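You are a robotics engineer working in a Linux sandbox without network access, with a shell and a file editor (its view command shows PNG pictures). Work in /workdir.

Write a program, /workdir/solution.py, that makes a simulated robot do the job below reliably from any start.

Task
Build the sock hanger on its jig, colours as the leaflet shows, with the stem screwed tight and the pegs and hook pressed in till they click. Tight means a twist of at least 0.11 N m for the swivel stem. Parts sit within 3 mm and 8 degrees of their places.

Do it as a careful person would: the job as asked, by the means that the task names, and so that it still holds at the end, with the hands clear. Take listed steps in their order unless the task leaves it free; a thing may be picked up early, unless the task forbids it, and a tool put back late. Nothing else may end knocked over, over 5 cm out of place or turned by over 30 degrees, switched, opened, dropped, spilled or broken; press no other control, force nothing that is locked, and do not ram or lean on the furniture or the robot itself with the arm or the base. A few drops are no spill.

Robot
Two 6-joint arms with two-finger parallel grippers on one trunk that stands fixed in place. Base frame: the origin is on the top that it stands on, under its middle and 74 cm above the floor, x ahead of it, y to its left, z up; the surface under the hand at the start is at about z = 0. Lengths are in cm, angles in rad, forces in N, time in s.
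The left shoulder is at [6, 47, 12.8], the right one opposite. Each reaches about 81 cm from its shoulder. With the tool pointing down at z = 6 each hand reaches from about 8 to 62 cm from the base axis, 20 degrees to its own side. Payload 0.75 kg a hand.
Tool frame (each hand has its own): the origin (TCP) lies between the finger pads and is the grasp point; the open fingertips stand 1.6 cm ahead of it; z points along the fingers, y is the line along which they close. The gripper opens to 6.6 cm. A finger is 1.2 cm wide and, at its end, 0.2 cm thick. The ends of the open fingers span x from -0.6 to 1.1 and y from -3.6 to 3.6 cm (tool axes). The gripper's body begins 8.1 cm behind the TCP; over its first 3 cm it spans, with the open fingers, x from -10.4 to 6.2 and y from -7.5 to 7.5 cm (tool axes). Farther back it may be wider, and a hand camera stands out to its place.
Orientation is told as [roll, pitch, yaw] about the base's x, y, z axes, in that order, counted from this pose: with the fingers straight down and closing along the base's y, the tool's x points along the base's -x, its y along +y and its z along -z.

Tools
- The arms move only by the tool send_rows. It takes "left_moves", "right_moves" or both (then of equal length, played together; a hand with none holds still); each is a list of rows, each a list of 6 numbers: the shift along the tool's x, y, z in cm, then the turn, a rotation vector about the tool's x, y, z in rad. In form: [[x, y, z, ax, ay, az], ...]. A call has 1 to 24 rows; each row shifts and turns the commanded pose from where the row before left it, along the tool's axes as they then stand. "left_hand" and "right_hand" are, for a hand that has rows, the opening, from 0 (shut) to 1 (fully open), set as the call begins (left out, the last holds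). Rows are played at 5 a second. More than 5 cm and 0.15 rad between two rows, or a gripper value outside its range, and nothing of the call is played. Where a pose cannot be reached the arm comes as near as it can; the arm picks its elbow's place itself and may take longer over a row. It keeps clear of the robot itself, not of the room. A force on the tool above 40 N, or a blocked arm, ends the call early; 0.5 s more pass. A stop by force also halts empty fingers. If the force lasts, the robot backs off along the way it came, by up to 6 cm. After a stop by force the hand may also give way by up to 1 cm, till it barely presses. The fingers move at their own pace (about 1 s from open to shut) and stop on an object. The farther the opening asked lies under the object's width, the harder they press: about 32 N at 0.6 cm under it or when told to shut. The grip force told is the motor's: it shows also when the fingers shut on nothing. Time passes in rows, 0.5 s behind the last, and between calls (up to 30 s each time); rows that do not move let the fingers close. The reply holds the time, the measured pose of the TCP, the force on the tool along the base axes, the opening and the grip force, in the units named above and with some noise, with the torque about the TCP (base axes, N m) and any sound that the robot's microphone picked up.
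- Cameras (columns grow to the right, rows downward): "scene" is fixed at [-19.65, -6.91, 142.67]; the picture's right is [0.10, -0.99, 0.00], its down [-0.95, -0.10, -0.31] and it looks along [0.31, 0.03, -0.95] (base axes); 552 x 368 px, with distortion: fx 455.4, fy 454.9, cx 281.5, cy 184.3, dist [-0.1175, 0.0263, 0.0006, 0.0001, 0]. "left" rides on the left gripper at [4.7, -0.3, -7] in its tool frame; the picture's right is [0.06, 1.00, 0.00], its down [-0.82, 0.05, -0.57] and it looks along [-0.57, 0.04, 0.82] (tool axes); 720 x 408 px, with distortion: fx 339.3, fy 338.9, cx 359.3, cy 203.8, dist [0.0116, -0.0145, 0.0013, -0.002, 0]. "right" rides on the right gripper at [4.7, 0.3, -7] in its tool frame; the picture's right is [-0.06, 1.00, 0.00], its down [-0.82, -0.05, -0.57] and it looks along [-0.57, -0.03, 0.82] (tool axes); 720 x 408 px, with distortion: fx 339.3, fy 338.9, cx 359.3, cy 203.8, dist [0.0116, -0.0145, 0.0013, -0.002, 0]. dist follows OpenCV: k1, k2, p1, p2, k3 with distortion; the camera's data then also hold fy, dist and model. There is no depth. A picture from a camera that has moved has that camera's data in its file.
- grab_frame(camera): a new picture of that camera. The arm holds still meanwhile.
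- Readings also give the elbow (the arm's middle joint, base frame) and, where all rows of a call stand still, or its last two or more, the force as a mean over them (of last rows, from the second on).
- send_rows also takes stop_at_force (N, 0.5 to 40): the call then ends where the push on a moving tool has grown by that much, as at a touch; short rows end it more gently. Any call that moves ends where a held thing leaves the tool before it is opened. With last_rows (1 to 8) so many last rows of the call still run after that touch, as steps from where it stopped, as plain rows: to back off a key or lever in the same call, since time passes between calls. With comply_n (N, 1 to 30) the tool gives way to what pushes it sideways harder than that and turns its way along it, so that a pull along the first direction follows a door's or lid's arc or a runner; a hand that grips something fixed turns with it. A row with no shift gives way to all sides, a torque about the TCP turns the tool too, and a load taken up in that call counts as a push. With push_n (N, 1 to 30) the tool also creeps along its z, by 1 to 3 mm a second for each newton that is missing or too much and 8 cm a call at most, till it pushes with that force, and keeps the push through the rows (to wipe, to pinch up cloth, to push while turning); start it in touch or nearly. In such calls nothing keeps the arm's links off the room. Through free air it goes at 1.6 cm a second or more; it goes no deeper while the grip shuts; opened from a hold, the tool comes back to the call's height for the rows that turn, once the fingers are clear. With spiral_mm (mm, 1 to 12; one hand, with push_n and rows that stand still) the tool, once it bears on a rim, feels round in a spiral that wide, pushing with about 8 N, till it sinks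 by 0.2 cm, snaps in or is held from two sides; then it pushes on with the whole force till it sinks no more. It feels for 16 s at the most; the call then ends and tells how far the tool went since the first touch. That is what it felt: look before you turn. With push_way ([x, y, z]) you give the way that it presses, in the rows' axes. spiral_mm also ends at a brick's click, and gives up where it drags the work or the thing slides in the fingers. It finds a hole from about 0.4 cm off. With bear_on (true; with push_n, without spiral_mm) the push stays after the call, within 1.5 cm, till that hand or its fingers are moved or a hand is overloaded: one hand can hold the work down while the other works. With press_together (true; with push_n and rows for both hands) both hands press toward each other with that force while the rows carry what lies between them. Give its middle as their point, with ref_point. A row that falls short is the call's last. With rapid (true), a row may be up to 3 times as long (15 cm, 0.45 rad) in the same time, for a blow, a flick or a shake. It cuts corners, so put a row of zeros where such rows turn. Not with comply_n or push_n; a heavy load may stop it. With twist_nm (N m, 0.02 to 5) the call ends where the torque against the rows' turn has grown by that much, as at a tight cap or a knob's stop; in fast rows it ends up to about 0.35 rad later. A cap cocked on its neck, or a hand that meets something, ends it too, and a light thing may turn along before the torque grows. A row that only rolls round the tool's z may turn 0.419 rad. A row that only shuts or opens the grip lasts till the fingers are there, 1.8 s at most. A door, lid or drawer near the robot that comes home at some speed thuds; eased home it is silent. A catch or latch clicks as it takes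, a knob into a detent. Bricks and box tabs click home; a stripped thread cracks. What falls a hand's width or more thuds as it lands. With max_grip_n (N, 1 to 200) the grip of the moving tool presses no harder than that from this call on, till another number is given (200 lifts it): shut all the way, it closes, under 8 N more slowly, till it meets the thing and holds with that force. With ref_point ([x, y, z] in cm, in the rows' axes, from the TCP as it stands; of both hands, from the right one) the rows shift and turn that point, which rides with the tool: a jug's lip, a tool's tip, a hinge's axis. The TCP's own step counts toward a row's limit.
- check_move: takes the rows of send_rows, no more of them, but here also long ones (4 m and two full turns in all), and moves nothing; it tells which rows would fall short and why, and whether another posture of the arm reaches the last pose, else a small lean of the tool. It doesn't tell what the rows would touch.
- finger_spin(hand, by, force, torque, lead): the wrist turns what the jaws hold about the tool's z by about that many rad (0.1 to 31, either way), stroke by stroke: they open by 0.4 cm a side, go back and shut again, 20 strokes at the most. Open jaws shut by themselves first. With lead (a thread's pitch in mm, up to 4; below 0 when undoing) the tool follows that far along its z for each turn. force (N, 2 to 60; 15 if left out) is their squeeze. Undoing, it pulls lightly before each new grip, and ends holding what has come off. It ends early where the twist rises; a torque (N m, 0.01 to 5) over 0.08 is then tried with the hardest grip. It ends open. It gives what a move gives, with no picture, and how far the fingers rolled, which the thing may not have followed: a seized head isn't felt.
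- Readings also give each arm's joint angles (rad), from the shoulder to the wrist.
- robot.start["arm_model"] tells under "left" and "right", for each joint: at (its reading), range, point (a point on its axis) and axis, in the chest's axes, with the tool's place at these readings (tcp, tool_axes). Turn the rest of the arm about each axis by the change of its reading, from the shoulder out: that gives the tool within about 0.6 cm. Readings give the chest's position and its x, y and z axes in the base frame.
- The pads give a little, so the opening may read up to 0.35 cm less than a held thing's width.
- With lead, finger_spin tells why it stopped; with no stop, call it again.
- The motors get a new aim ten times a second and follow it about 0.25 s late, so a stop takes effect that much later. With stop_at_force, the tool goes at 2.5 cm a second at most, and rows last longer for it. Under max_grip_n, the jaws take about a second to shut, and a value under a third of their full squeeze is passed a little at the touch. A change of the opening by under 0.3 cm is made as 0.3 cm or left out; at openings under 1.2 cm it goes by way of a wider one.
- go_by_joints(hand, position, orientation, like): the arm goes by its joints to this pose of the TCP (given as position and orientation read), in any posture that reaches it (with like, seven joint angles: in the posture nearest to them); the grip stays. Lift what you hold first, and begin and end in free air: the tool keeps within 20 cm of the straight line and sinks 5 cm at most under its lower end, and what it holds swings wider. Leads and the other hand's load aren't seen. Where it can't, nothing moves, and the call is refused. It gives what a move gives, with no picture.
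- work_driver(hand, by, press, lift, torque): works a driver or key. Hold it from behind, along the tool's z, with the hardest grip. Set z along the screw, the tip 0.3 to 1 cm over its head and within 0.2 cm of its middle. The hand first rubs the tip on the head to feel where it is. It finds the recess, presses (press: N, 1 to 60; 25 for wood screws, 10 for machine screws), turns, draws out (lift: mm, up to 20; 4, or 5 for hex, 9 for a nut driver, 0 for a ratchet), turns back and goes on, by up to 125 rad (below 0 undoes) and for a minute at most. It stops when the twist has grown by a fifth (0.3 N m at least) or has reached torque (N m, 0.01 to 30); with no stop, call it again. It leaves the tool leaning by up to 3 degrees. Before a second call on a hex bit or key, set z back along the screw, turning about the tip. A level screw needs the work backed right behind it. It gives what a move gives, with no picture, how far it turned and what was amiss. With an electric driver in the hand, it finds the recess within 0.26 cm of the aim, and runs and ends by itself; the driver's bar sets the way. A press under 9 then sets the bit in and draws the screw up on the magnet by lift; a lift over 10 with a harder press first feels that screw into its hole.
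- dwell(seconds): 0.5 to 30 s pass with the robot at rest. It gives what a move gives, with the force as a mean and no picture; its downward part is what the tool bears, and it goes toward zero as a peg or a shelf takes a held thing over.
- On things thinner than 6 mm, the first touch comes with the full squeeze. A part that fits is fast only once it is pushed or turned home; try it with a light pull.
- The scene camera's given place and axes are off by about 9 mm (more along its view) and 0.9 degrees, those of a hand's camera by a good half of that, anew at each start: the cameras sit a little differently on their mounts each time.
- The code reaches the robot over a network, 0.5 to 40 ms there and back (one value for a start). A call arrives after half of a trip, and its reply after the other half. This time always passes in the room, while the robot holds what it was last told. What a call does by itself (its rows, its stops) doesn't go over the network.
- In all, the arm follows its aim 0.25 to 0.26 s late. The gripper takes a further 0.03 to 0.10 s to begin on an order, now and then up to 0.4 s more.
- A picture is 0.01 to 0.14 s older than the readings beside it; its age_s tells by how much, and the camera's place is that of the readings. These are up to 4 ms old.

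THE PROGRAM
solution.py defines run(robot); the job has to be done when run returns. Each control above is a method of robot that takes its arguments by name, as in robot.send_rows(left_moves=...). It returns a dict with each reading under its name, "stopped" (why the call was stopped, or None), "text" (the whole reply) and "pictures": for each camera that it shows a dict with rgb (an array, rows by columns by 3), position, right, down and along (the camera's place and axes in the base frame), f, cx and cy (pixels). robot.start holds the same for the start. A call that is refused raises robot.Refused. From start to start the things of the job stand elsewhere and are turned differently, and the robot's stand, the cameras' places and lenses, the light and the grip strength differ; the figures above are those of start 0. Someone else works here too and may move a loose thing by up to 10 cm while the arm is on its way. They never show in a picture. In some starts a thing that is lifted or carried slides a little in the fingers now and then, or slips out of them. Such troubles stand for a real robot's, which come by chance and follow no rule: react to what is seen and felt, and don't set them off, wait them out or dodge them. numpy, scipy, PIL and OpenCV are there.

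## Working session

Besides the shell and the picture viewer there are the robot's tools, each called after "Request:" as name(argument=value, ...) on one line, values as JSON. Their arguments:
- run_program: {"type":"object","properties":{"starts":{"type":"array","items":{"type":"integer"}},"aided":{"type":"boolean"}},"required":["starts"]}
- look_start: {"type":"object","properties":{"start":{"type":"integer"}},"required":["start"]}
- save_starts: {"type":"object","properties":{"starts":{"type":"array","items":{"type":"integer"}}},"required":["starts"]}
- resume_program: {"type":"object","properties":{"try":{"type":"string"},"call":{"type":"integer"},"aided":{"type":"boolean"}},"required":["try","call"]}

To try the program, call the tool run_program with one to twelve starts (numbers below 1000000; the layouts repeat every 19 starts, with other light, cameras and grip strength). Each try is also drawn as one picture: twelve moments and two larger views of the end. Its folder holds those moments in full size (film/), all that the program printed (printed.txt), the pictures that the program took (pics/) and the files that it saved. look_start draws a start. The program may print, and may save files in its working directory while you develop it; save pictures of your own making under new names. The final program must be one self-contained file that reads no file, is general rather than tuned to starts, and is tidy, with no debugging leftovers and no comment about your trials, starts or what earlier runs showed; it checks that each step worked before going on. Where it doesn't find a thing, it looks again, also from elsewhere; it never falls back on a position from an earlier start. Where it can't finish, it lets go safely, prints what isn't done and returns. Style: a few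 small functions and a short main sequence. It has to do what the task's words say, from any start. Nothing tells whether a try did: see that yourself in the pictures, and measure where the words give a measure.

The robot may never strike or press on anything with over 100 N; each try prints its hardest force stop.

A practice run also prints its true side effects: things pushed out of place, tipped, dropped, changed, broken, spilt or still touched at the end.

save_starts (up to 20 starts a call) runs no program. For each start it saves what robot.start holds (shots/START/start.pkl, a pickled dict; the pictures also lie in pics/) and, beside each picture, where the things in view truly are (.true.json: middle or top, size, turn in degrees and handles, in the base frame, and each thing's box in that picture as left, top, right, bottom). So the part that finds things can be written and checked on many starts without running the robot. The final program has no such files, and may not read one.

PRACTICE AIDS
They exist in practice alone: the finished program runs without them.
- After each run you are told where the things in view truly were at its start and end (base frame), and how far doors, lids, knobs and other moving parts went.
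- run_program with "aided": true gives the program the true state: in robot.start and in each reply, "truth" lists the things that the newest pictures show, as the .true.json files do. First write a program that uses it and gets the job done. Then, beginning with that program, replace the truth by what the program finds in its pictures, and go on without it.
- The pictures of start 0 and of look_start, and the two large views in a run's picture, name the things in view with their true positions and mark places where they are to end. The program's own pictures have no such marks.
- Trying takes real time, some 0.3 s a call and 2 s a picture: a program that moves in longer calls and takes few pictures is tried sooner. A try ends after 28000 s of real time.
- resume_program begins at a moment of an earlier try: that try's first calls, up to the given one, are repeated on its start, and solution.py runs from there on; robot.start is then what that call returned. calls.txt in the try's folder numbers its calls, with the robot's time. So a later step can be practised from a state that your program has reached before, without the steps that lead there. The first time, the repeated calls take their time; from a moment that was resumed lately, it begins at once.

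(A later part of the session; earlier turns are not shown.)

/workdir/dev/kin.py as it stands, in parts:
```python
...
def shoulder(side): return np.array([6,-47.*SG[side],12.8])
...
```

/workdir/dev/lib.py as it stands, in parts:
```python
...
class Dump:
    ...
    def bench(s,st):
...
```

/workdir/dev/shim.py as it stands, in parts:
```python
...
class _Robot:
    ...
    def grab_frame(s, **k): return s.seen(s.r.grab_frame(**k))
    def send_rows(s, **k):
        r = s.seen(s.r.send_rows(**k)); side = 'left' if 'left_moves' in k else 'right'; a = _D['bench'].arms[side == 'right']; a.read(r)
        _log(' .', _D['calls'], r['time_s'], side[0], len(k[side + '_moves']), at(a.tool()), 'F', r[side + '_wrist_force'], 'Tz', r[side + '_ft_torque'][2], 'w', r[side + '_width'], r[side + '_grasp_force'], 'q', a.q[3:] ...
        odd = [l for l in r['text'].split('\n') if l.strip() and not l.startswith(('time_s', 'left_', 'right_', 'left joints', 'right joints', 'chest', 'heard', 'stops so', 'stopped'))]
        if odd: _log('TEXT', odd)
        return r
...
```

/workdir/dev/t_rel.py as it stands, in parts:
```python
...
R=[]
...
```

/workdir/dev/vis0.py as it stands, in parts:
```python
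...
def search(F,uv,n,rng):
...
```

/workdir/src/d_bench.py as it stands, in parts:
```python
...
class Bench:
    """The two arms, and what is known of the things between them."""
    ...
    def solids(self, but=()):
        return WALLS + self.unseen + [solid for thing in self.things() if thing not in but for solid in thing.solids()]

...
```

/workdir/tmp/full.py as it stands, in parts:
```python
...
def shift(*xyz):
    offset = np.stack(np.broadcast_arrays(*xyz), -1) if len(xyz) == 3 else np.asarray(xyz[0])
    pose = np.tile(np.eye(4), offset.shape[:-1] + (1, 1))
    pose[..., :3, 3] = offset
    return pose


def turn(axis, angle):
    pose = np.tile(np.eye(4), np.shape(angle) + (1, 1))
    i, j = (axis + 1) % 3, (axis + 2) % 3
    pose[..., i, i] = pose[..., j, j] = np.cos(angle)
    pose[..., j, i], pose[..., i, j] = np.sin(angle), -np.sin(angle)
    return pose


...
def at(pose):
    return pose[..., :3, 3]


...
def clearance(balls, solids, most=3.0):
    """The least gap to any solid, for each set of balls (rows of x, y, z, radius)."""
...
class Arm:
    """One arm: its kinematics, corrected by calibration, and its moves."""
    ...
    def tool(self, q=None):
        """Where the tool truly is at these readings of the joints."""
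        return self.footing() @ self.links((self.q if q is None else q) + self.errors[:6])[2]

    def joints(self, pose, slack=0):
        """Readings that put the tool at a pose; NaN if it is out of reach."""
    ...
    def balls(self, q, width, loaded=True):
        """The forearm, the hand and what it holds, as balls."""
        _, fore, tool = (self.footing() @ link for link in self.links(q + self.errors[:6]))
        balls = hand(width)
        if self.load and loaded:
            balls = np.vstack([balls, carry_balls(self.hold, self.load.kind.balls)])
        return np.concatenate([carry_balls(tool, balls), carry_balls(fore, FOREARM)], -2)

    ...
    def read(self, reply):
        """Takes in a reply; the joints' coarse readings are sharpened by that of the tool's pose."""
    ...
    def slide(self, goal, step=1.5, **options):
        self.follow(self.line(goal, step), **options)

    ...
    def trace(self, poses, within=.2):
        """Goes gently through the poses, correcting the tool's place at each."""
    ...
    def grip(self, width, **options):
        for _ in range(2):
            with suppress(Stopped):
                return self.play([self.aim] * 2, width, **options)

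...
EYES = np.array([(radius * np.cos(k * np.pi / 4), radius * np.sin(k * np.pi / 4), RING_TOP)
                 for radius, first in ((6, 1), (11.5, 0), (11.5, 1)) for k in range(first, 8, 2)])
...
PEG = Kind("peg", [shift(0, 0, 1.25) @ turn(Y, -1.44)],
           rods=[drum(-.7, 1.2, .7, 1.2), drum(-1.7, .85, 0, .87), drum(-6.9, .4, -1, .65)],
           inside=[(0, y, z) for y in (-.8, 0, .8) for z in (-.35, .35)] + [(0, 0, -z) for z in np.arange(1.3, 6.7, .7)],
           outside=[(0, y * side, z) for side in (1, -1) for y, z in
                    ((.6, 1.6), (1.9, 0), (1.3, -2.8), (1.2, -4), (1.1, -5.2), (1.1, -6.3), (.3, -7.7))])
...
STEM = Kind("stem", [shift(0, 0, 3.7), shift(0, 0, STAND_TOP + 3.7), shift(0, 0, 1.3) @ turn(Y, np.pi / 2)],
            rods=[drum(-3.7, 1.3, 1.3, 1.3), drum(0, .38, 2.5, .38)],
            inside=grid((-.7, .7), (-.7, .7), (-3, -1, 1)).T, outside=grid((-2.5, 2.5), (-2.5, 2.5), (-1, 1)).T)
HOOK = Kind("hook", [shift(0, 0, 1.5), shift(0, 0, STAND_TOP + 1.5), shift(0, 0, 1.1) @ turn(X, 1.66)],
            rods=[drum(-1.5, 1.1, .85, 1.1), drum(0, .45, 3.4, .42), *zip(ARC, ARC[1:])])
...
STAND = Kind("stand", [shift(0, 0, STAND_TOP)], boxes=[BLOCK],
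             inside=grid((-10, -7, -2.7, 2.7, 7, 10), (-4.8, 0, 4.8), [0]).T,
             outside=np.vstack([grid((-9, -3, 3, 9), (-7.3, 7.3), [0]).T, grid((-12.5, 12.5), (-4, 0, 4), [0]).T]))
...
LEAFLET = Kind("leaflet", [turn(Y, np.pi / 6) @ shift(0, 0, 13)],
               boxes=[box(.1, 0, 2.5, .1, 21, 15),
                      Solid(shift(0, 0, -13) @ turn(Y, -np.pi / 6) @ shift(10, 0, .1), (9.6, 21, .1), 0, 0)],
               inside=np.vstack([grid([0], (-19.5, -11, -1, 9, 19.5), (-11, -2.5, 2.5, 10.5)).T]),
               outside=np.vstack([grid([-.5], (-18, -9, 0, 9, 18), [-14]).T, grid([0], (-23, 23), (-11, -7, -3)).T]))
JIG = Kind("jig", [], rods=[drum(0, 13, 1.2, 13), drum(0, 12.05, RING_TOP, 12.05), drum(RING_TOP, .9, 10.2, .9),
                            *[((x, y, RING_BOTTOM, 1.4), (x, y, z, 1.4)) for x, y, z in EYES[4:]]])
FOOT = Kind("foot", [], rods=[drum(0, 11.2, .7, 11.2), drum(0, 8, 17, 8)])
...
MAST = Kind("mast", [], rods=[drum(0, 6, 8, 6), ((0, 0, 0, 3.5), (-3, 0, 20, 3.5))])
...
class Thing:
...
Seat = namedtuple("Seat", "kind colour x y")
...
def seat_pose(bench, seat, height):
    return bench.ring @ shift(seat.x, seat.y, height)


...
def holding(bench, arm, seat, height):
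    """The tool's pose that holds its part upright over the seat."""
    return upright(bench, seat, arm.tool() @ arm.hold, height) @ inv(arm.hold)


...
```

```bash
cd /workdir && cat dev/t_rel.py; cat > solution.py <<'E'
import numpy as np
from scipy.spatial.transform import Rotation as R
def run(robot):
    def see(tag, r=None):
        p = robot.grab_frame(camera='left')
        t = [(t['centre'], t['tilt'], t['yaw']) for t in p['truth'] if t['name'].endswith('peg') and np.hypot(t['centre'][0] - 40.2, t['centre'][1] + 9.2) < 4]
        print(tag, t, r and (r['right_position'], r['right_wrist_force'], r['right_width']))
        return p
    p = see('held')
    print([t for t in p['truth'] if t['name'].endswith('ring') or t['name'].endswith('peg') and np.hypot(t['centre'][0] - 40.2, t['centre'][1] + 9.2) < 4])
    M = (R.from_euler('xyz', p['right_orientation']) * R.from_euler('y', np.pi)).as_matrix()
    down = list(M.T @ [0, 0, -.1]) + [0, 0, 0]
    for k in range(6):
        see('down', robot.send_rows(right_moves=[down] * 3 + [[0] * 6]))
    see('opened', robot.send_rows(right_moves=[[0] * 6] * 2, right_hand=.5))
    see('wider', robot.send_rows(right_moves=[[0] * 6] * 2, right_hand=.8))
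    see('back', robot.send_rows(right_moves=[[0, 0, -1, 0, 0, 0]] * 4))
E
```

```text
exec(open('/workdir/dev/lib.py').read())
R=[]
for run in sys.argv[1:]:
    D_=Dump(run)
    for e,E_ in enumerate(D_.ev):
        if E_['name']!='leave' or 'peg' not in E_['args'][2] or D_.ev[e-1]['name']!='watch': continue
        b=D_.bench(e);b0=D_.bench(e-1);k=E_['args'][1]=='right';a,a0=b.arms[k],b0.arms[k];x,y=eval(E_['args'][2].split('peg')[1]);eye=EYES[np.argmin(norm(EYES[:,:2]-[x,y],axis=1))]
        v=D_.d['views'][E_['view']-1];P0=a0.tool()@a.hold;P=a.tool()@a.hold;mid0=at(P0@shift(0,0,-3.1));T=[carry(D_.W,np.array([t['centre']]))[0] for t in v['truth'] if t['name'].endswith('peg')]
        if not T: continue
        t=min(T,key=lambda t:norm(t-mid0));err=t-mid0
        if norm(err)>1.5: continue
        c=at(b.ring@shift(*eye));est=at(P@shift(0,0,-3.1))-c
        R.append((norm((est+err)[:2]),norm(est[:2]),P[2,3]+err[2],np.degrees(np.arccos(P[2,2])),run,E_['call'],E_['args'][2]))
A=np.array([r[:4] for r in R]);print(len(R),np.percentile(A,[5,25,50,75,95,99],axis=0))
for key in (0,2):
  for r in sorted(R,key=lambda r:-r[key])[:14]: print('%.2f %.2f z%.2f tilt %.1f'%r[:4],*r[4:])
  print()
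print([r for r in R if r[4]=='042_start66'])
```

Request:
resume_program(try="042_start66", call=264, aided=true)

```text
start 66: the program crashed; ended at 471 s after 1 calls; force stops 0; side effects: sh peg9 is still touched; picture: runs/044_start66/film.png
truly, at the start (base frame, cm): hanging peg middle [35.9, 33.3, 0.9], turned 34.0 degrees; hanging peg middle [24.9, -44.9, 0.8], turned -49.0 degrees; hanging peg middle [38.0, 16.6, 1.0], turned 69.0 degrees; hanging peg middle [44.1, -46.2, 0.8], turned 41.0 degrees; hanging peg middle [39.6, -44.3, 0.8], turned -23.0 degrees; hanging peg middle [49.5, 22.6, 0.8], turned -72.0 degrees; hanging peg middle [50.8, -30.5, 0.8], turned 125.0 degrees; hanging peg middle [23.3, 13.2, 0.8], turned 123.0 degrees; hanging peg middle [20.7, 32.5, 0.8], turned 2.0 degrees; hanging peg middle [29.9, -46.6, 0.8], turned -34.0 degrees; hanging peg middle [42.0, 12.3, 0.8], turned -160.0 degrees; hanging peg middle [18.9, -34.1, 0.8], turned -36.0 degrees; swivel stem middle [41.3, 23.4, 10.5], turned -89.0 degrees; swivel hook middle [43.7, -36.4, 12.1], turned -95.0 degrees; peg stand middle [35.4, -35.7, 4.3], turned -95.0 degrees; hanger ring middle [36.0, -5.0, 8.9], turned -90.0 degrees
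truly, at the end (base frame, cm): hanging peg middle [35.9, 33.3, 0.9], turned 34.0 degrees; hanging peg middle [24.9, -44.9, 0.8], turned -49.0 degrees; hanging peg middle [38.0, 16.6, 1.0], turned 69.0 degrees; hanging peg middle [44.1, -46.2, 0.8], turned 41.0 degrees; hanging peg middle [49.5, 22.6, 0.8], turned -72.0 degrees; hanging peg middle [50.8, -30.5, 0.8], turned 125.0 degrees; hanging peg middle [23.3, 13.2, 0.8], turned 123.0 degrees; hanging peg middle [31.9, -9.2, 6.0], turned 87.0 degrees; hanging peg middle [40.4, -9.2, 9.7], turned -92.0 degrees; hanging peg middle [31.8, -0.7, 6.0], turned 170.0 degrees; hanging peg middle [40.4, -0.7, 6.1], turned -107.0 degrees; swivel stem middle [41.3, 23.4, 10.5], turned -89.0 degrees; swivel hook middle [43.7, -36.4, 12.1], turned -95.0 degrees; hanger ring middle [36.0, -5.0, 8.9], turned -90.0 degrees; peg stand middle [35.4, -35.7, 4.3], turned -95.0 degrees; leaflet middle [71.3, -9.2, 13.3], turned -92.0 degrees
held [([40.4, -9.2, 9.7], 1, -92.0)] None
[{'name': 'hanging peg', 'centre': [40.4, -9.2, 9.7], 'size': [2.4, 2.4, 7.6], 'yaw': -92.0, 'tilt': 1, 'foot_top_z': [5.9, 13.5]}, {'name': 'hanger ring', 'centre': [36.0, -5.0, 8.9], 'size': [25.9, 25.9, 2.6], 'yaw': -90.0, 'tilt': 0, 'foot_top_z': [7.6, 10.2]}]
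Traceback (most recent call last):
  File "solution.py", line 11, in run
    M = (R.from_euler('xyz', p['right_orientation']) * R.from_euler('y', np.pi)).as_matrix()
                             ~^^^^^^^^^^^^^^^^^^^^^
KeyError: 'right_orientation'
```

```bash
cd /workdir && sed -i "s/p\['right_orientation'\]/robot.start['right_orientation']/" solution.py
```

```text
(no output)
```

Request:
resume_program(try="042_start66", call=264, aided=true)

```text
start 66: the program ran to its end; ended at 483 s after 19 calls; force stops 0; side effects: none; picture: runs/045_start66/film.png
truly, at the start (base frame, cm): hanging peg middle [35.9, 33.3, 0.9], turned 34.0 degrees; hanging peg middle [24.9, -44.9, 0.8], turned -49.0 degrees; hanging peg middle [38.0, 16.6, 1.0], turned 69.0 degrees; hanging peg middle [44.1, -46.2, 0.8], turned 41.0 degrees; hanging peg middle [39.6, -44.3, 0.8], turned -23.0 degrees; hanging peg middle [49.5, 22.6, 0.8], turned -72.0 degrees; hanging peg middle [50.8, -30.5, 0.8], turned 125.0 degrees; hanging peg middle [23.3, 13.2, 0.8], turned 123.0 degrees; hanging peg middle [20.7, 32.5, 0.8], turned 2.0 degrees; hanging peg middle [29.9, -46.6, 0.8], turned -34.0 degrees; hanging peg middle [42.0, 12.3, 0.8], turned -160.0 degrees; hanging peg middle [18.9, -34.1, 0.8], turned -36.0 degrees; swivel stem middle [41.3, 23.4, 10.5], turned -89.0 degrees; swivel hook middle [43.7, -36.4, 12.1], turned -95.0 degrees; peg stand middle [35.4, -35.7, 4.3], turned -95.0 degrees; hanger ring middle [36.0, -5.0, 8.9], turned -90.0 degrees
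truly, at the end (base frame, cm): hanging peg middle [35.9, 33.3, 0.9], turned 34.0 degrees; hanging peg middle [24.9, -44.9, 0.8], turned -49.0 degrees; hanging peg middle [38.0, 16.6, 1.0], turned 69.0 degrees; hanging peg middle [44.1, -46.2, 0.8], turned 41.0 degrees; hanging peg middle [49.5, 22.6, 0.8], turned -72.0 degrees; hanging peg middle [50.8, -30.5, 0.8], turned 125.0 degrees; hanging peg middle [23.3, 13.2, 0.8], turned 123.0 degrees; hanging peg middle [31.9, -9.2, 6.0], turned 87.0 degrees; hanging peg middle [40.4, -9.2, 8.3], turned -92.0 degrees; hanging peg middle [31.8, -0.7, 6.0], turned 170.0 degrees; hanging peg middle [40.4, -0.7, 6.1], turned -107.0 degrees; swivel stem middle [41.3, 23.4, 10.5], turned -89.0 degrees; swivel hook middle [43.7, -36.4, 12.1], turned -95.0 degrees; hanger ring middle [36.0, -5.0, 8.9], turned -90.0 degrees; peg stand middle [35.4, -35.7, 4.3], turned -95.0 degrees; leaflet middle [71.3, -9.2, 13.3], turned -92.0 degrees
held [([40.4, -9.2, 9.7], 1, -92.0)] None
[{'name': 'hanging peg', 'centre': [40.4, -9.2, 9.7], 'size': [2.4, 2.4, 7.6], 'yaw': -92.0, 'tilt': 1, 'foot_top_z': [5.9, 13.5]}, {'name': 'hanger ring', 'centre': [36.0, -5.0, 8.9], 'size': [25.9, 25.9, 2.6], 'yaw': -90.0, 'tilt': 0, 'foot_top_z': [7.6, 10.2]}]
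down [([40.4, -9.2, 9.4], 1, -92.0)] ([39.02, -9.32, 11.5], [1.4, -1.1, 2.9], 2.24)
down [([40.4, -9.2, 9.2], 1, -92.0)] ([39.01, -9.34, 11.29], [0.5, 0.3, 2.6], 2.24)
down [([40.4, -9.2, 8.9], 1, -92.0)] ([39.02, -9.35, 11.03], [1.2, -0.3, 1.9], 2.24)
down [([40.4, -9.2, 8.7], 1, -92.0)] ([39.01, -9.33, 10.83], [0.8, -1.1, 2.5], 2.24)
down [([40.4, -9.2, 8.6], 1, -92.0)] ([38.99, -9.33, 10.67], [0.7, -0.4, 3.9], 2.24)
down [([40.4, -9.2, 8.3], 1, -92.0)] ([38.99, -9.35, 10.44], [1.3, 1.1, 4.0], 2.24)
opened [([40.4, -9.2, 8.3], 1, -92.0)] ([38.8, -9.43, 10.06], [0.5, 0.0, 1.5], 3.33)
wider [([40.4, -9.2, 8.3], 1, -92.0)] ([38.81, -9.44, 9.95], [-0.7, -0.5, 0.6], 5.25)
back [([40.4, -9.2, 8.3], 1, -92.0)] ([38.87, -12.84, 10.88], [2.6, 1.8, -1.4], 5.25)
```

```bash
cd /workdir && OMP_NUM_THREADS=1 python dev/t_rel.py $(cd runs; ls -d 042_* 040_*) | cut -c1-600; sed -i 's/range(6)/range(1)/' solution.py
```

```text
239 [[ 0.04  0.03 12.36  0.29]
 [ 0.08  0.07 12.65  0.97]
 [ 0.13  0.11 12.79  1.39]
 [ 0.19  0.15 12.95  1.96]
 [ 0.29  0.25 13.41  2.98]
 [ 0.35  0.36 13.48  4.8 ]]
0.45 0.44 z12.88 tilt 6.4 040_start49 491 white peg(0.0,11.5)
0.35 0.15 z12.95 tilt 1.1 040_start31 865 yellow peg(8.1,8.1)
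0.35 0.41 z12.93 tilt 4.9 042_start60 824 yellow peg(8.1,-8.1)
0.35 0.22 z13.36 tilt 1.9 040_start46 232 red peg(-4.2,-4.2)
0.35 0.24 z13.42 tilt 1.9 042_start60 323 red peg(4.2,-4.2)
0.34 0.02 z12.36 tilt 1.4 042_start74 295 red peg(4.2,-4.2)
0.33 0.24 z12.78 tilt 2.1 042_start60 371 white peg(11.5,0.0)
0.33 0.12 z12.72 tilt 2.1 042_start65 229 red peg(-4.2,-4.2)
0.31 0.19 z13.39 tilt 1.9 040_start37 128 red peg(4.2,4.2)
0.30 0.21 z12.99 tilt 1.9 040_start37 450 white peg(-0.0,-11.5)
0.30 0.05 z12.24 tilt 1.1 040_start36 258 red peg(4.2,-4.2)
0.30 0.15 z12.70 tilt 1.0 042_start69 507 white peg(11.5,0.0)
0.29 0.13 z12.97 tilt 1.3 040_start33 256 red peg(-4.2,-4.2)
0.29 0.14 z12.64 tilt 1.4 042_start66 120 red peg(4.2,4.2)

0.06 0.18 z13.50 tilt 2.3 040_start33 618 yellow peg(-8.1,8.1)
0.19 0.26 z13.48 tilt 2.2 040_start31 489 red peg(4.2,-4.2)
0.16 0.16 z13.48 tilt 1.7 040_start32 572 red peg(4.2,-4.2)
0.19 0.24 z13.47 tilt 1.2 042_start61 771 yellow peg(-8.1,8.1)
0.24 0.28 z13.47 tilt 2.8 042_start63 200 red peg(4.2,4.2)
0.25 0.20 z13.44 tilt 2.5 042_start61 182 red peg(4.2,4.2)
0.21 0.20 z13.44 tilt 1.9 040_start34 189 red peg(4.2,4.2)
0.16 0.14 z13.44 tilt 0.4 040_start46 435 white peg(-0.0,-11.5)
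0.26 0.26 z13.43 tilt 2.5 042_start72 493 red peg(4.2,-4.2)
0.19 0.24 z13.42 tilt 1.8 042_start73 1730 yellow peg(8.1,-8.1)
0.35 0.24 z13.42 tilt 1.9 042_start60 323 red peg(4.2,-4.2)
0.09 0.14 z13.41 tilt 1.9 042_start69 465 red peg(4.2,-4.2)
0.28 0.25 z13.41 tilt 3.0 042_start65 986 yellow peg(8.1,-8.1)
0.24 0.22 z13.40 tilt 1.3 042_start72 318 red peg(-4.2,4.2)

[(np.float64(0.28560631557810273), np.float64(0.14260296328405772), np.float64(12.635106149355861), np.float64(1.3617735024246909), '042_start66', 120, 'red peg(4.2,4.2)'), (np.float64(0.2264880644142356), np.float64(0.18507562283228773), np.float64(12.860493423885114), np.float64(0.5447579567457566), '042_start66', 159, 'red peg(-4.2,4.2)'), (np.float64(0.18088522821175623), np.float64(0.09655968919014642), np.float64(12.723100747917595), np.float64(1.6856997262545201), '042_start66', 212, 'red peg(-4.2,-4.2)'), (np.float64(0.18317874985407892), np.float64(0.11019849809385172), np.float64(12.
```

Request:
resume_program(try="042_start66", call=264, aided=true)

```text
start 66: the program ran to its end; ended at 476 s after 9 calls; force stops 0; side effects: none; picture: runs/046_start66/film.png
truly, at the start (base frame, cm): hanging peg middle [35.9, 33.3, 0.9], turned 34.0 degrees; hanging peg middle [24.9, -44.9, 0.8], turned -49.0 degrees; hanging peg middle [38.0, 16.6, 1.0], turned 69.0 degrees; hanging peg middle [44.1, -46.2, 0.8], turned 41.0 degrees; hanging peg middle [39.6, -44.3, 0.8], turned -23.0 degrees; hanging peg middle [49.5, 22.6, 0.8], turned -72.0 degrees; hanging peg middle [50.8, -30.5, 0.8], turned 125.0 degrees; hanging peg middle [23.3, 13.2, 0.8], turned 123.0 degrees; hanging peg middle [20.7, 32.5, 0.8], turned 2.0 degrees; hanging peg middle [29.9, -46.6, 0.8],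 turned -34.0 degrees; hanging peg middle [42.0, 12.3, 0.8], turned -160.0 degrees; hanging peg middle [18.9, -34.1, 0.8], turned -36.0 degrees; swivel stem middle [41.3, 23.4, 10.5], turned -89.0 degrees; swivel hook middle [43.7, -36.4, 12.1], turned -95.0 degrees; peg stand middle [35.4, -35.7, 4.3], turned -95.0 degrees; hanger ring middle [36.0, -5.0, 8.9], turned -90.0 degrees
truly, at the end (base frame, cm): hanging peg middle [35.9, 33.3, 0.9], turned 34.0 degrees; hanging peg middle [24.9, -44.9, 0.8], turned -49.0 degrees; hanging peg middle [38.0, 16.6, 1.0], turned 69.0 degrees; hanging peg middle [44.1, -46.2, 0.8], turned 41.0 degrees; hanging peg middle [49.5, 22.6, 0.8], turned -72.0 degrees; hanging peg middle [50.8, -30.5, 0.8], turned 125.0 degrees; hanging peg middle [23.3, 13.2, 0.8], turned 123.0 degrees; hanging peg middle [31.9, -9.2, 6.0], turned 87.0 degrees; hanging peg middle [39.8, -9.2, 9.2], turned -91.0 degrees; hanging peg middle [31.8, -0.7, 6.0], turned 170.0 degrees; hanging peg middle [40.4, -0.7, 6.1], turned -107.0 degrees; swivel stem middle [41.3, 23.4, 10.5], turned -89.0 degrees; swivel hook middle [43.7, -36.4, 12.1], turned -95.0 degrees; hanger ring middle [36.0, -5.0, 8.9], turned -90.0 degrees; peg stand middle [35.4, -35.7, 4.3], turned -95.0 degrees; leaflet middle [71.3, -9.2, 13.3], turned -92.0 degrees
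held [([40.4, -9.2, 9.7], 1, -92.0)] None
[{'name': 'hanging peg', 'centre': [40.4, -9.2, 9.7], 'size': [2.4, 2.4, 7.6], 'yaw': -92.0, 'tilt': 1, 'foot_top_z': [5.9, 13.5]}, {'name': 'hanger ring', 'centre': [36.0, -5.0, 8.9], 'size': [25.9, 25.9, 2.6], 'yaw': -90.0, 'tilt': 0, 'foot_top_z': [7.6, 10.2]}]
down [([40.4, -9.2, 9.4], 1, -92.0)] ([39.02, -9.32, 11.5], [1.4, -1.1, 2.9], 2.24)
opened [([40.2, -9.2, 9.4], 9, -92.0)] ([38.86, -9.35, 11.21], [-1.5, -0.6, 0.1], 3.33)
wider [([40.0, -9.2, 9.3], 19, -92.0)] ([38.95, -9.38, 11.13], [0.3, 0.2, 1.0], 5.25)
back [([39.8, -9.2, 9.2], 26, -91.0)] ([39.02, -12.81, 12.25], [2.9, 2.0, -2.1], 5.25)
```

```bash
cd /workdir && cat > solution.py <<'E'
import numpy as np
from scipy.spatial.transform import Rotation as R
def run(robot):
    def see(tag, r=None):
        p = robot.grab_frame(camera='left')
        t = [(t['centre'], t['tilt'], t['yaw']) for t in p['truth'] if t['name'].endswith('peg') and np.hypot(t['centre'][0] - 40.2, t['centre'][1] + 9.2) < 4]
        print(tag, t, r and (r['right_position'], r['right_wrist_force'], r['right_width']))
        return p
    M = (R.from_euler('xyz', robot.start['right_orientation']) * R.from_euler('y', np.pi)).as_matrix()
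    down = list(M.T @ [0, 0, -.1]) + [0, 0, 0]
    for k in range(6):
        see('down', robot.send_rows(right_moves=[down] * 3 + [[0] * 6]))
        see('opened', robot.send_rows(right_moves=[[0] * 6] * 2, right_hand=.5))
        see('shut', robot.send_rows(right_moves=[[0] * 6] * 2, right_hand=0))
E
cat > tmp/t.py <<'E'
exec(open('/workdir/dev/lib.py').read())
import re
R=[]
for run in sys.argv[1:]:
    D_=Dump(run);L={int(l.split()[1]):l for l in open(f'/workdir/runs/{run}/log.txt') if l.split()[:1]==['.']}
    for e,E_ in enumerate(D_.ev):
        if E_['name']!='leave' or 'peg' not in E_['args'][2] or D_.ev[e-1]['name']!='watch': continue
        b=D_.bench(e);k=E_['args'][1]=='right';a=b.arms[k];P=a.tool()@a.hold
        v=D_.d['views'][E_['view']-1];T=[t for t in v['truth'] if t['name'].endswith('peg')];G=[t for t in v['truth'] if t['name'].endswith('ring')]
        if not T or not G: continue
        t=min(T,key=lambda t:norm(np.array(t['centre'])-at(P@shift(0,0,-3.1))))
        F=max(eval(re.search(r'F (\[.*?\])',L[c]).group(1))[2] for c in range(D_.ev[e-1]['call']+2,E_['call']+1))
        rooms=[clearance(a.balls(a.joints(shift(0,0,h-P[2,3])@a.tool(),slack=.07),3.3,False)[None],b.solids())[0] for h in (12.7,12.2,11.7,11.2,10.7)]
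        R.append(((t['yaw']-G[0]['yaw'])%180,F,np.degrees(np.arccos(-a.tool()[2,2])),*rooms))
R=np.array(R);np.save('/workdir/tmp/rel.npy',R)
for lo in range(0,180,10):
    m=(R[:,0]>=lo)&(R[:,0]<lo+10);print(lo,np.sort(R[m,1]).round(0))
for lo in range(45,80,5):
    m=(R[:,2]>=lo)&(R[:,2]<lo+5)
    if m.any(): print(lo,m.sum(),np.nanmin(R[m,3:],0),np.nanmedian(R[m,3:],0),np.isnan(R[m,3:]).sum(0))
E
OMP_NUM_THREADS=1 python tmp/t.py $(cd runs; ls -d 042_* 040_*)
```

```text
0 [-0.  1.  2.  2.  2.  2.  3.  3.  3.  3.  7.  8.  8.  8.  8. 10. 10. 10. 11.]
10 [ 2.  2.  6.  8.  8.  8.  8.  9. 10. 13.]
20 [ 3.  5.  5.  6.  7.  9. 10.]
30 [0. 1. 1. 1. 1. 1. 1. 2. 2. 2. 2. 2. 4. 4. 6. 7.]
40 [1. 1. 1. 2. 2. 2. 4. 5.]
50 [1. 1. 1. 1. 2. 2. 2. 4. 4. 5. 6. 6. 6. 7. 7. 7.]
60 [ 1.  1.  2.  2.  5.  5.  6.  6.  7.  8. 10. 10. 12.]
70 [ 1.  2.  2.  2.  6.  6.  7.  7.  8.  9.  9. 12. 12. 12.]
80 [ 1.  1.  1.  1.  2.  2.  2.  2.  2.  5.  6.  7.  8.  8.  8. 10. 11. 11. 12.]
90 [ 2.  2.  2.  2.  6. 10. 11. 12. 13.]
100 [ 1.  2.  6.  6.  8.  8.  8.  9. 10. 10. 10. 11.]
110 [1. 2. 2. 3. 5. 7. 8.]
120 [1. 2. 2. 2. 2. 3. 5. 5. 6. 6. 6. 6. 7.]
130 [1. 1. 1. 1. 2. 2. 2. 2. 2. 2. 5. 6.]
140 [1. 1. 2. 2. 2. 5. 7.]
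150 [ 1.  1.  1.  1.  1.  1.  2.  2.  2.  2.  2.  2.  2.  2.  2.  3.  5.  6.  7. 14.]
160 [ 0.  0.  1.  1.  1.  2.  2.  2.  3.  3.  4.  6.  6.  6.  8.  9. 10. 11.]
170 [1. 1. 1. 1. 2. 2. 2. 2. 2. 2. 2. 3. 5. 7. 8. 8. 9. 9. 9. 9.]
45 10 [2.84 2.37 1.93 1.51 1.04] [3.   2.85 2.36 1.87 1.37] [0 0 0 0 0]
50 7 [2.79 2.37 1.88 1.4  0.93] [2.96 2.46 2.01 1.66 1.23] [0 0 0 0 0]
55 58 [ 1.21  0.78  0.29 -0.02 -0.06] [2.77 2.29 1.8  1.33 0.97] [0 0 0 0 0]
60 52 [ 0.9   0.4  -0.1  -0.26 -0.37] [2.38 1.88 1.38 0.96 0.51] [0 0 0 0 0]
65 84 [ 0.03  0.02 -0.18 -0.68 -1.18] [ 1.41  0.94  0.53  0.03 -0.42] [0 0 0 0 0]
70 27 [ 0.62  0.12 -0.38 -0.88 -1.38] [ 1.44  0.94  0.49  0.02 -0.21] [0 0 0 0 0]
75 1 [ 0.47 -0.03 -0.53 -1.03 -1.53] [ 0.47 -0.03 -0.53 -1.03 -1.53] [0 0 0 0 0]
```

Request:
resume_program(try="042_start66", call=264, aided=true)

```text
start 66: the program ran to its end; ended at 493 s after 36 calls; force stops 0; side effects: sh peg9 is still touched; picture: runs/047_start66/film.png
truly, at the start (base frame, cm): hanging peg middle [35.9, 33.3, 0.9], turned 34.0 degrees; hanging peg middle [24.9, -44.9, 0.8], turned -49.0 degrees; hanging peg middle [38.0, 16.6, 1.0], turned 69.0 degrees; hanging peg middle [44.1, -46.2, 0.8], turned 41.0 degrees; hanging peg middle [39.6, -44.3, 0.8], turned -23.0 degrees; hanging peg middle [49.5, 22.6, 0.8], turned -72.0 degrees; hanging peg middle [50.8, -30.5, 0.8], turned 125.0 degrees; hanging peg middle [23.3, 13.2, 0.8], turned 123.0 degrees; hanging peg middle [20.7, 32.5, 0.8], turned 2.0 degrees; hanging peg middle [29.9, -46.6, 0.8], turned -34.0 degrees; hanging peg middle [42.0, 12.3, 0.8], turned -160.0 degrees; hanging peg middle [18.9, -34.1, 0.8], turned -36.0 degrees; swivel stem middle [41.3, 23.4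, 10.5], turned -89.0 degrees; swivel hook middle [43.7, -36.4, 12.1], turned -95.0 degrees; peg stand middle [35.4, -35.7, 4.3], turned -95.0 degrees; hanger ring middle [36.0, -5.0, 8.9], turned -90.0 degrees
truly, at the end (base frame, cm): hanging peg middle [35.9, 33.3, 0.9], turned 34.0 degrees; hanging peg middle [24.9, -44.9, 0.8], turned -49.0 degrees; hanging peg middle [38.0, 16.6, 1.0], turned 69.0 degrees; hanging peg middle [44.1, -46.2, 0.8], turned 41.0 degrees; hanging peg middle [49.5, 22.6, 0.8], turned -72.0 degrees; hanging peg middle [50.8, -30.5, 0.8], turned 125.0 degrees; hanging peg middle [23.3, 13.2, 0.8], turned 123.0 degrees; hanging peg middle [31.9, -9.2, 6.0], turned 87.0 degrees; hanging peg middle [40.4, -9.2, 7.7], turned -93.0 degrees; hanging peg middle [31.8, -0.7, 6.0], turned 170.0 degrees; hanging peg middle [40.3, -0.7, 6.1], turned -107.0 degrees; swivel stem middle [41.3, 23.4, 10.5], turned -89.0 degrees; swivel hook middle [43.7, -36.4, 12.1], turned -95.0 degrees; hanger ring middle [36.0, -5.0, 8.9], turned -90.0 degrees; peg stand middle [35.4, -35.7, 4.3], turned -95.0 degrees; leaflet middle [71.3, -9.2, 13.3], turned -92.0 degrees
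down [([40.4, -9.2, 9.4], 1, -92.0)] ([39.02, -9.32, 11.5], [1.6, -1.0, 2.8], 2.24)
opened [([40.2, -9.2, 9.4], 9, -92.0)] ([38.86, -9.36, 11.21], [-1.5, -0.6, 0.1], 3.33)
shut [([40.4, -9.2, 9.3], 3, -92.0)] ([38.93, -9.38, 11.13], [-0.4, -0.2, 0.6], 2.27)
down [([40.4, -9.2, 9.3], 3, -92.0)] ([38.95, -9.36, 11.11], [0.6, -0.3, 1.7], 2.24)
opened [([40.3, -9.2, 9.2], 8, -92.0)] ([38.94, -9.35, 11.11], [0.6, 0.9, 1.1], 3.26)
shut [([40.4, -9.2, 9.2], 3, -92.0)] ([38.93, -9.38, 11.03], [1.2, 1.2, 0.9], 2.27)
down [([40.4, -9.2, 9.1], 3, -92.0)] ([38.95, -9.38, 10.91], [1.1, 0.2, 2.6], 2.24)
opened [([40.3, -9.2, 9.0], 8, -92.0)] ([38.91, -9.41, 10.86], [-0.1, 0.0, 0.4], 3.26)
shut [([40.4, -9.2, 9.0], 3, -92.0)] ([38.95, -9.4, 10.83], [-0.8, -0.3, 2.2], 2.27)
down [([40.4, -9.2, 8.8], 3, -92.0)] ([38.91, -9.4, 10.61], [1.2, 0.5, 1.0], 2.27)
opened [([40.3, -9.2, 8.7], 9, -92.0)] ([38.89, -9.42, 10.56], [-1.0, -0.3, 1.4], 3.26)
shut [([40.4, -9.2, 8.7], 3, -92.0)] ([38.93, -9.4, 10.55], [-0.7, -0.9, 1.6], 2.27)
down [([40.5, -9.2, 8.3], 3, -92.0)] ([38.97, -9.37, 10.23], [0.3, 1.1, 0.9], 2.27)
opened [([40.4, -9.2, 8.1], 10, -93.0)] ([38.9, -9.41, 10.13], [-1.5, -0.7, -0.2], 3.26)
shut [([40.4, -9.2, 8.1], 4, -93.0)] ([38.9, -9.41, 10.13], [0.2, 0.0, 1.5], 2.27)
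down [([40.5, -9.2, 7.9], 4, -93.0)] ([38.93, -9.37, 9.93], [0.3, 1.3, 0.6], 2.27)
opened [([40.5, -9.2, 7.8], 11, -93.0)] ([38.92, -9.37, 9.93], [1.2, 1.1, 1.9], 3.26)
shut [([40.4, -9.2, 7.7], 4, -93.0)] ([38.93, -9.39, 9.86], [1.2, 1.3, 0.4], 2.27)
```

```bash
cd /workdir && cat > dev/mkprobe.py <<'E'
# mkprobe.py RUN ev body.py : solution.py = source + state at that event + probe(bench, robot)
exec(open('/workdir/dev/lib.py').read())
D_=Dump(sys.argv[1]);st=D_.ev[int(sys.argv[2])]['state']
open('/workdir/solution.py','w').write(src+open('/workdir/dev/shim.py').read()+'''
_ST=_pk.loads(%r)
_K={k.name:k for k in (PEG,STEM,HOOK,STAND,LEAFLET)}
def _run(robot):
    T=lambda x:Thing(_K[x[0]],x[1],x[2].copy())
    b=Bench.__new__(Bench);b.robot=robot;b.arms=[];b.move=None;b.failed=[];b.dragged={};b.begun=None;b.unseen=[];_D['bench']=b;_D['ring0']=[]
    b.fixed=[Thing(FOOT, None, shift(6, 47, 0)), Thing(FOOT, None, shift(6, -47, 0)),Thing(MAST, None, shift(-2, 0, 0)),Thing(JIG,None,_ST['ring'])]
    b.ring=_ST['ring'];b.loose=[T(x) for x in _ST['loose']];b.placed={Seat(_K[x[2]],x[3],x[0],x[1]):T(x[2:]) for x in _ST['placed']}
    for side in ('left','right'):
        a=Arm.__new__(Arm);a.robot=robot;a.side=side;a.sign=1 if side=='left' else -1;a.shoulder=np.array(%r[side]);a.clicked=False
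        a.__dict__.update(_ST['arms'][side]);a.load=a.load and T(a.load);a.read(robot.start);b.arms.append(a)
    probe(b,robot)
'''%(pickle.dumps(st),{a.side:a.shoulder.tolist() for a in D_.b.arms})+open(sys.argv[3]).read())
E
cat > dev/p1.py <<'E'
def probe(b, robot):
    arm = b.arms[1]; seat = Seat(PEG, 'red', *EYES[3][:2])
    def see():
        p = robot.grab_frame(camera='left')
        t = min(p['truth'], key=lambda t: np.hypot(t['centre'][0] - 40.2, t['centre'][1] + 9.2))
        r = [t for t in p['truth'] if 'ring' in t['name']][0]
        return '%s t%d y%d r%.1f|' % (t['centre'], t['tilt'], t['yaw'], r['centre'][2])
    base = holding(b, arm, seat, 12.7); c = seat_pose(b, seat, 0)
    for deg in (0, -5, -10, -20, -30, -45, 10, 20):
        P = c @ turn(Z, np.radians(deg)) @ inv(c) @ base
        with suppress(Trouble): arm.trace([shift(0, 0, 1.5) @ arm.tool()], .3)
        out = [deg, 'up', see()]
        with suppress(Trouble): arm.trace([shift(0, 0, 1.5) @ P], .15)
        with suppress(Trouble): arm.trace([P], .25)
        out += ['F', arm.reply['right_wrist_force'][2], see()]
        arm.grip(3.3); out += ['open', see()]
        arm.slide(P @ shift(0, .8, 0), .3); out += ['nudged', see()]
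        arm.slide(P @ shift(0, -.1, 0), .3); out += ['back', see()]
        arm.slide(P, .3); arm.grip(0)
        print(*out)
E
python dev/mkprobe.py 042_start66 69 dev/p1.py; python -c "
exec(open('/workdir/dev/lib.py').read());print(EYES[3])"
```

```text
[ 4.24 -4.24  8.35]
```

Request:
resume_program(try="042_start66", call=264, aided=true)

```text
start 66: the program ran to its end; ended at 535 s after 75 calls; force stops 0; side effects: none; picture: runs/048_start66/film.png
truly, at the start (base frame, cm): hanging peg middle [35.9, 33.3, 0.9], turned 34.0 degrees; hanging peg middle [24.9, -44.9, 0.8], turned -49.0 degrees; hanging peg middle [38.0, 16.6, 1.0], turned 69.0 degrees; hanging peg middle [44.1, -46.2, 0.8], turned 41.0 degrees; hanging peg middle [39.6, -44.3, 0.8], turned -23.0 degrees; hanging peg middle [49.5, 22.6, 0.8], turned -72.0 degrees; hanging peg middle [50.8, -30.5, 0.8], turned 125.0 degrees; hanging peg middle [23.3, 13.2, 0.8], turned 123.0 degrees; hanging peg middle [20.7, 32.5, 0.8], turned 2.0 degrees; hanging peg middle [29.9, -46.6, 0.8], turned -34.0 degrees; hanging peg middle [42.0, 12.3, 0.8], turned -160.0 degrees; hanging peg middle [18.9, -34.1, 0.8], turned -36.0 degrees; swivel stem middle [41.3, 23.4, 10.5], turned -89.0 degrees; swivel hook middle [43.7, -36.4, 12.1], turned -95.0 degrees; peg stand middle [35.4, -35.7, 4.3], turned -95.0 degrees; hanger ring middle [36.0, -5.0, 8.9], turned -90.0 degrees
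truly, at the end (base frame, cm): hanging peg middle [35.9, 33.3, 0.9], turned 34.0 degrees; hanging peg middle [24.9, -44.9, 0.8], turned -49.0 degrees; hanging peg middle [38.0, 16.6, 1.0], turned 69.0 degrees; hanging peg middle [44.1, -46.2, 0.8], turned 41.0 degrees; hanging peg middle [49.5, 22.6, 0.8], turned -72.0 degrees; hanging peg middle [50.8, -30.5, 0.8], turned 125.0 degrees; hanging peg middle [23.3, 13.2, 0.8], turned 123.0 degrees; hanging peg middle [31.9, -9.2, 6.0], turned 87.0 degrees; hanging peg middle [40.4, -9.3, 9.9], turned -125.0 degrees; hanging peg middle [31.8, -0.7, 6.0], turned 170.0 degrees; hanging peg middle [40.3, -0.7, 6.1], turned -106.0 degrees; swivel stem middle [41.3, 23.4, 10.5], turned -89.0 degrees; swivel hook middle [43.7, -36.4, 12.1], turned -95.0 degrees; hanger ring middle [36.0, -5.0, 8.9], turned -90.0 degrees; peg stand middle [35.4, -35.7, 4.3], turned -95.0 degrees; leaflet middle [71.3, -9.2, 13.3], turned -92.0 degrees
0 up [40.3, -9.3, 10.9] t1 y-92 r9.6| F 0.4 [40.3, -9.2, 10.0] t2 y-92 r9.1| open [40.3, -9.2, 9.7] t1 y-92 r8.9| nudged [40.2, -9.2, 9.7] t5 y-92 r8.9| back [40.2, -9.2, 9.7] t5 y-92 r8.9|
-5 up [40.3, -9.3, 10.9] t1 y-92 r9.7| F 1.6 [40.4, -9.2, 9.8] t1 y-97 r8.9| open [40.4, -9.2, 9.8] t1 y-97 r8.9| nudged [40.3, -9.2, 9.8] t3 y-97 r8.9| back [40.3, -9.2, 9.8] t4 y-97 r8.9|
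-10 up [40.3, -9.3, 11.0] t1 y-98 r9.7| F 1.2 [40.3, -9.2, 9.8] t1 y-102 r9.0| open [40.3, -9.2, 9.7] t1 y-102 r8.9| nudged [40.2, -9.2, 9.7] t5 y-102 r8.9| back [40.2, -9.2, 9.7] t5 y-102 r8.9|
-20 up [40.3, -9.3, 10.9] t1 y-102 r9.6| F -0.8 [40.4, -9.2, 10.1] t2 y-112 r9.1| open [40.3, -9.3, 9.8] t1 y-112 r8.9| nudged [40.2, -9.3, 9.8] t4 y-112 r8.9| back [40.2, -9.3, 9.8] t5 y-112 r8.9|
-30 up [40.5, -9.2, 11.3] t3 y-114 r9.9| F 1.5 [40.4, -9.3, 9.9] t1 y-124 r8.9| open [40.4, -9.3, 9.9] t1 y-124 r8.9| nudged [40.2, -9.3, 9.9] t5 y-124 r8.9| back [40.1, -9.3, 9.9] t6 y-124 r8.9|
   try: _run(_Robot(robot))
         ~~~~^^^^^^^^^^^^^^^
  File "solution.py", line 1665, in _run
    probe(b,robot)
    ~~~~~^^^^^^^^^
  File "solution.py", line 1682, in probe
    arm.slide(P @ shift(0, .8, 0), .3); out += ['nudged', see()]
    ~~~~~~~~~^^^^^^^^^^^^^^^^^^^^^^^^^
  File "solution.py", line 1620, in _slide
    try: return _sl(self, goal, *a, **k)
                ~~~^^^^^^^^^^^^^^^^^^^^^
  File "solution.py", line 269, in slide
    self.follow(self.line(goal, step), **options)
                ~~~~~~~~~^^^^^^^^^^^^
  File "solution.py", line 278, in line
    raise Trouble("the %s arm cannot follow the line" % self.side)
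<run_path>.Trouble: the right arm cannot follow the line

calls 75 pics 0 real 106 cpu 1
```

```bash
cd /workdir && cat > dev/p1.py <<'E'
def probe(b, robot):
    arm = b.arms[1]; seat = Seat(PEG, 'red', *EYES[3][:2])
    def see():
        p = robot.grab_frame(camera='left')
        t = min(p['truth'], key=lambda t: np.hypot(t['centre'][0] - 40.2, t['centre'][1] + 9.2))
        r = [t for t in p['truth'] if 'ring' in t['name']][0]
        return '%s t%d y%d r%.1f|' % (t['centre'], t['tilt'], t['yaw'], r['centre'][2])
    base = arm.tool(); c = seat_pose(b, seat, 0)
    for deg in (0, -4, -8, -14, -20):
        P = c @ turn(Z, np.radians(deg)) @ inv(c) @ base
        with suppress(Trouble): arm.trace([P], .25)
        out = [deg, 'F', arm.reply['right_wrist_force'][2], see()]
        arm.grip(3.3); out += ['open', see()]
        arm.slide(P @ shift(0, .8, 0), .3); out += ['nudged', see()]
        arm.slide(P @ shift(0, -.1, 0), .3); out += ['back', see()]
        arm.slide(P, .3); arm.grip(0)
        print(*out)
E
python dev/mkprobe.py 042_start66 69 dev/p1.py
```

```text
(no output)
```

Request:
resume_program(try="042_start66", call=264, aided=true)

```text
start 66: the program ran to its end; ended at 506 s after 50 calls; force stops 0; side effects: sh peg9 is still touched; picture: runs/049_start66/film.png
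truly, at the start (base frame, cm): hanging peg middle [35.9, 33.3, 0.9], turned 34.0 degrees; hanging peg middle [24.9, -44.9, 0.8], turned -49.0 degrees; hanging peg middle [38.0, 16.6, 1.0], turned 69.0 degrees; hanging peg middle [44.1, -46.2, 0.8], turned 41.0 degrees; hanging peg middle [39.6, -44.3, 0.8], turned -23.0 degrees; hanging peg middle [49.5, 22.6, 0.8], turned -72.0 degrees; hanging peg middle [50.8, -30.5, 0.8], turned 125.0 degrees; hanging peg middle [23.3, 13.2, 0.8], turned 123.0 degrees; hanging peg middle [20.7, 32.5, 0.8], turned 2.0 degrees; hanging peg middle [29.9, -46.6, 0.8], turned -34.0 degrees; hanging peg middle [42.0, 12.3, 0.8], turned -160.0 degrees; hanging peg middle [18.9, -34.1, 0.8], turned -36.0 degrees; swivel stem middle [41.3, 23.4, 10.5], turned -89.0 degrees; swivel hook middle [43.7, -36.4, 12.1], turned -95.0 degrees; peg stand middle [35.4, -35.7, 4.3], turned -95.0 degrees; hanger ring middle [36.0, -5.0, 8.9], turned -90.0 degrees
truly, at the end (base frame, cm): hanging peg middle [35.9, 33.3, 0.9], turned 34.0 degrees; hanging peg middle [24.9, -44.9, 0.8], turned -49.0 degrees; hanging peg middle [38.0, 16.6, 1.0], turned 69.0 degrees; hanging peg middle [44.1, -46.2, 0.8], turned 41.0 degrees; hanging peg middle [49.5, 22.6, 0.8], turned -72.0 degrees; hanging peg middle [50.8, -30.5, 0.8], turned 125.0 degrees; hanging peg middle [23.3, 13.2, 0.8], turned 123.0 degrees; hanging peg middle [31.9, -9.2, 6.0], turned 86.0 degrees; hanging peg middle [40.4, -9.3, 9.3], turned -111.0 degrees; hanging peg middle [31.8, -0.7, 6.0], turned 170.0 degrees; hanging peg middle [40.4, -0.8, 6.1], turned -107.0 degrees; swivel stem middle [41.3, 23.4, 10.5], turned -89.0 degrees; swivel hook middle [43.7, -36.4, 12.1], turned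 -95.0 degrees; hanger ring middle [36.0, -5.0, 8.9], turned -90.0 degrees; peg stand middle [35.4, -35.7, 4.3], turned -95.0 degrees; leaflet middle [71.3, -9.2, 13.3], turned -92.0 degrees
0 F 0.4 [40.4, -9.2, 9.7] t1 y-92 r8.9| open [40.4, -9.2, 9.7] t1 y-92 r8.9| nudged [40.0, -9.2, 9.6] t15 y-92 r8.9| back [40.2, -9.2, 9.7] t6 y-92 r8.9|
-4 F -2.2 [40.4, -9.2, 9.6] t0 y-95 r8.9| open [40.4, -9.2, 9.6] t0 y-95 r8.9| nudged [40.2, -9.2, 9.6] t4 y-95 r8.9| back [40.2, -9.2, 9.6] t4 y-95 r8.9|
-8 F -0.9 [40.4, -9.2, 9.4] t1 y-99 r8.9| open [40.4, -9.2, 9.4] t0 y-99 r8.9| nudged [40.3, -9.2, 9.4] t3 y-99 r8.9| back [40.2, -9.2, 9.4] t4 y-99 r8.9|
-14 F -0.7 [40.5, -9.2, 9.4] t1 y-105 r8.9| open [40.5, -9.2, 9.4] t1 y-105 r8.9| nudged [40.3, -9.2, 9.4] t4 y-105 r8.9| back [40.3, -9.2, 9.4] t4 y-105 r8.9|
-20 F -1.5 [40.4, -9.3, 9.3] t1 y-111 r8.9| open [40.4, -9.3, 9.3] t1 y-111 r8.9| nudged [40.3, -9.3, 9.3] t4 y-111 r8.9| back [40.3, -9.3, 9.3] t4 y-111 r8.9|
calls 50 pics 0 real 48 cpu 1
```

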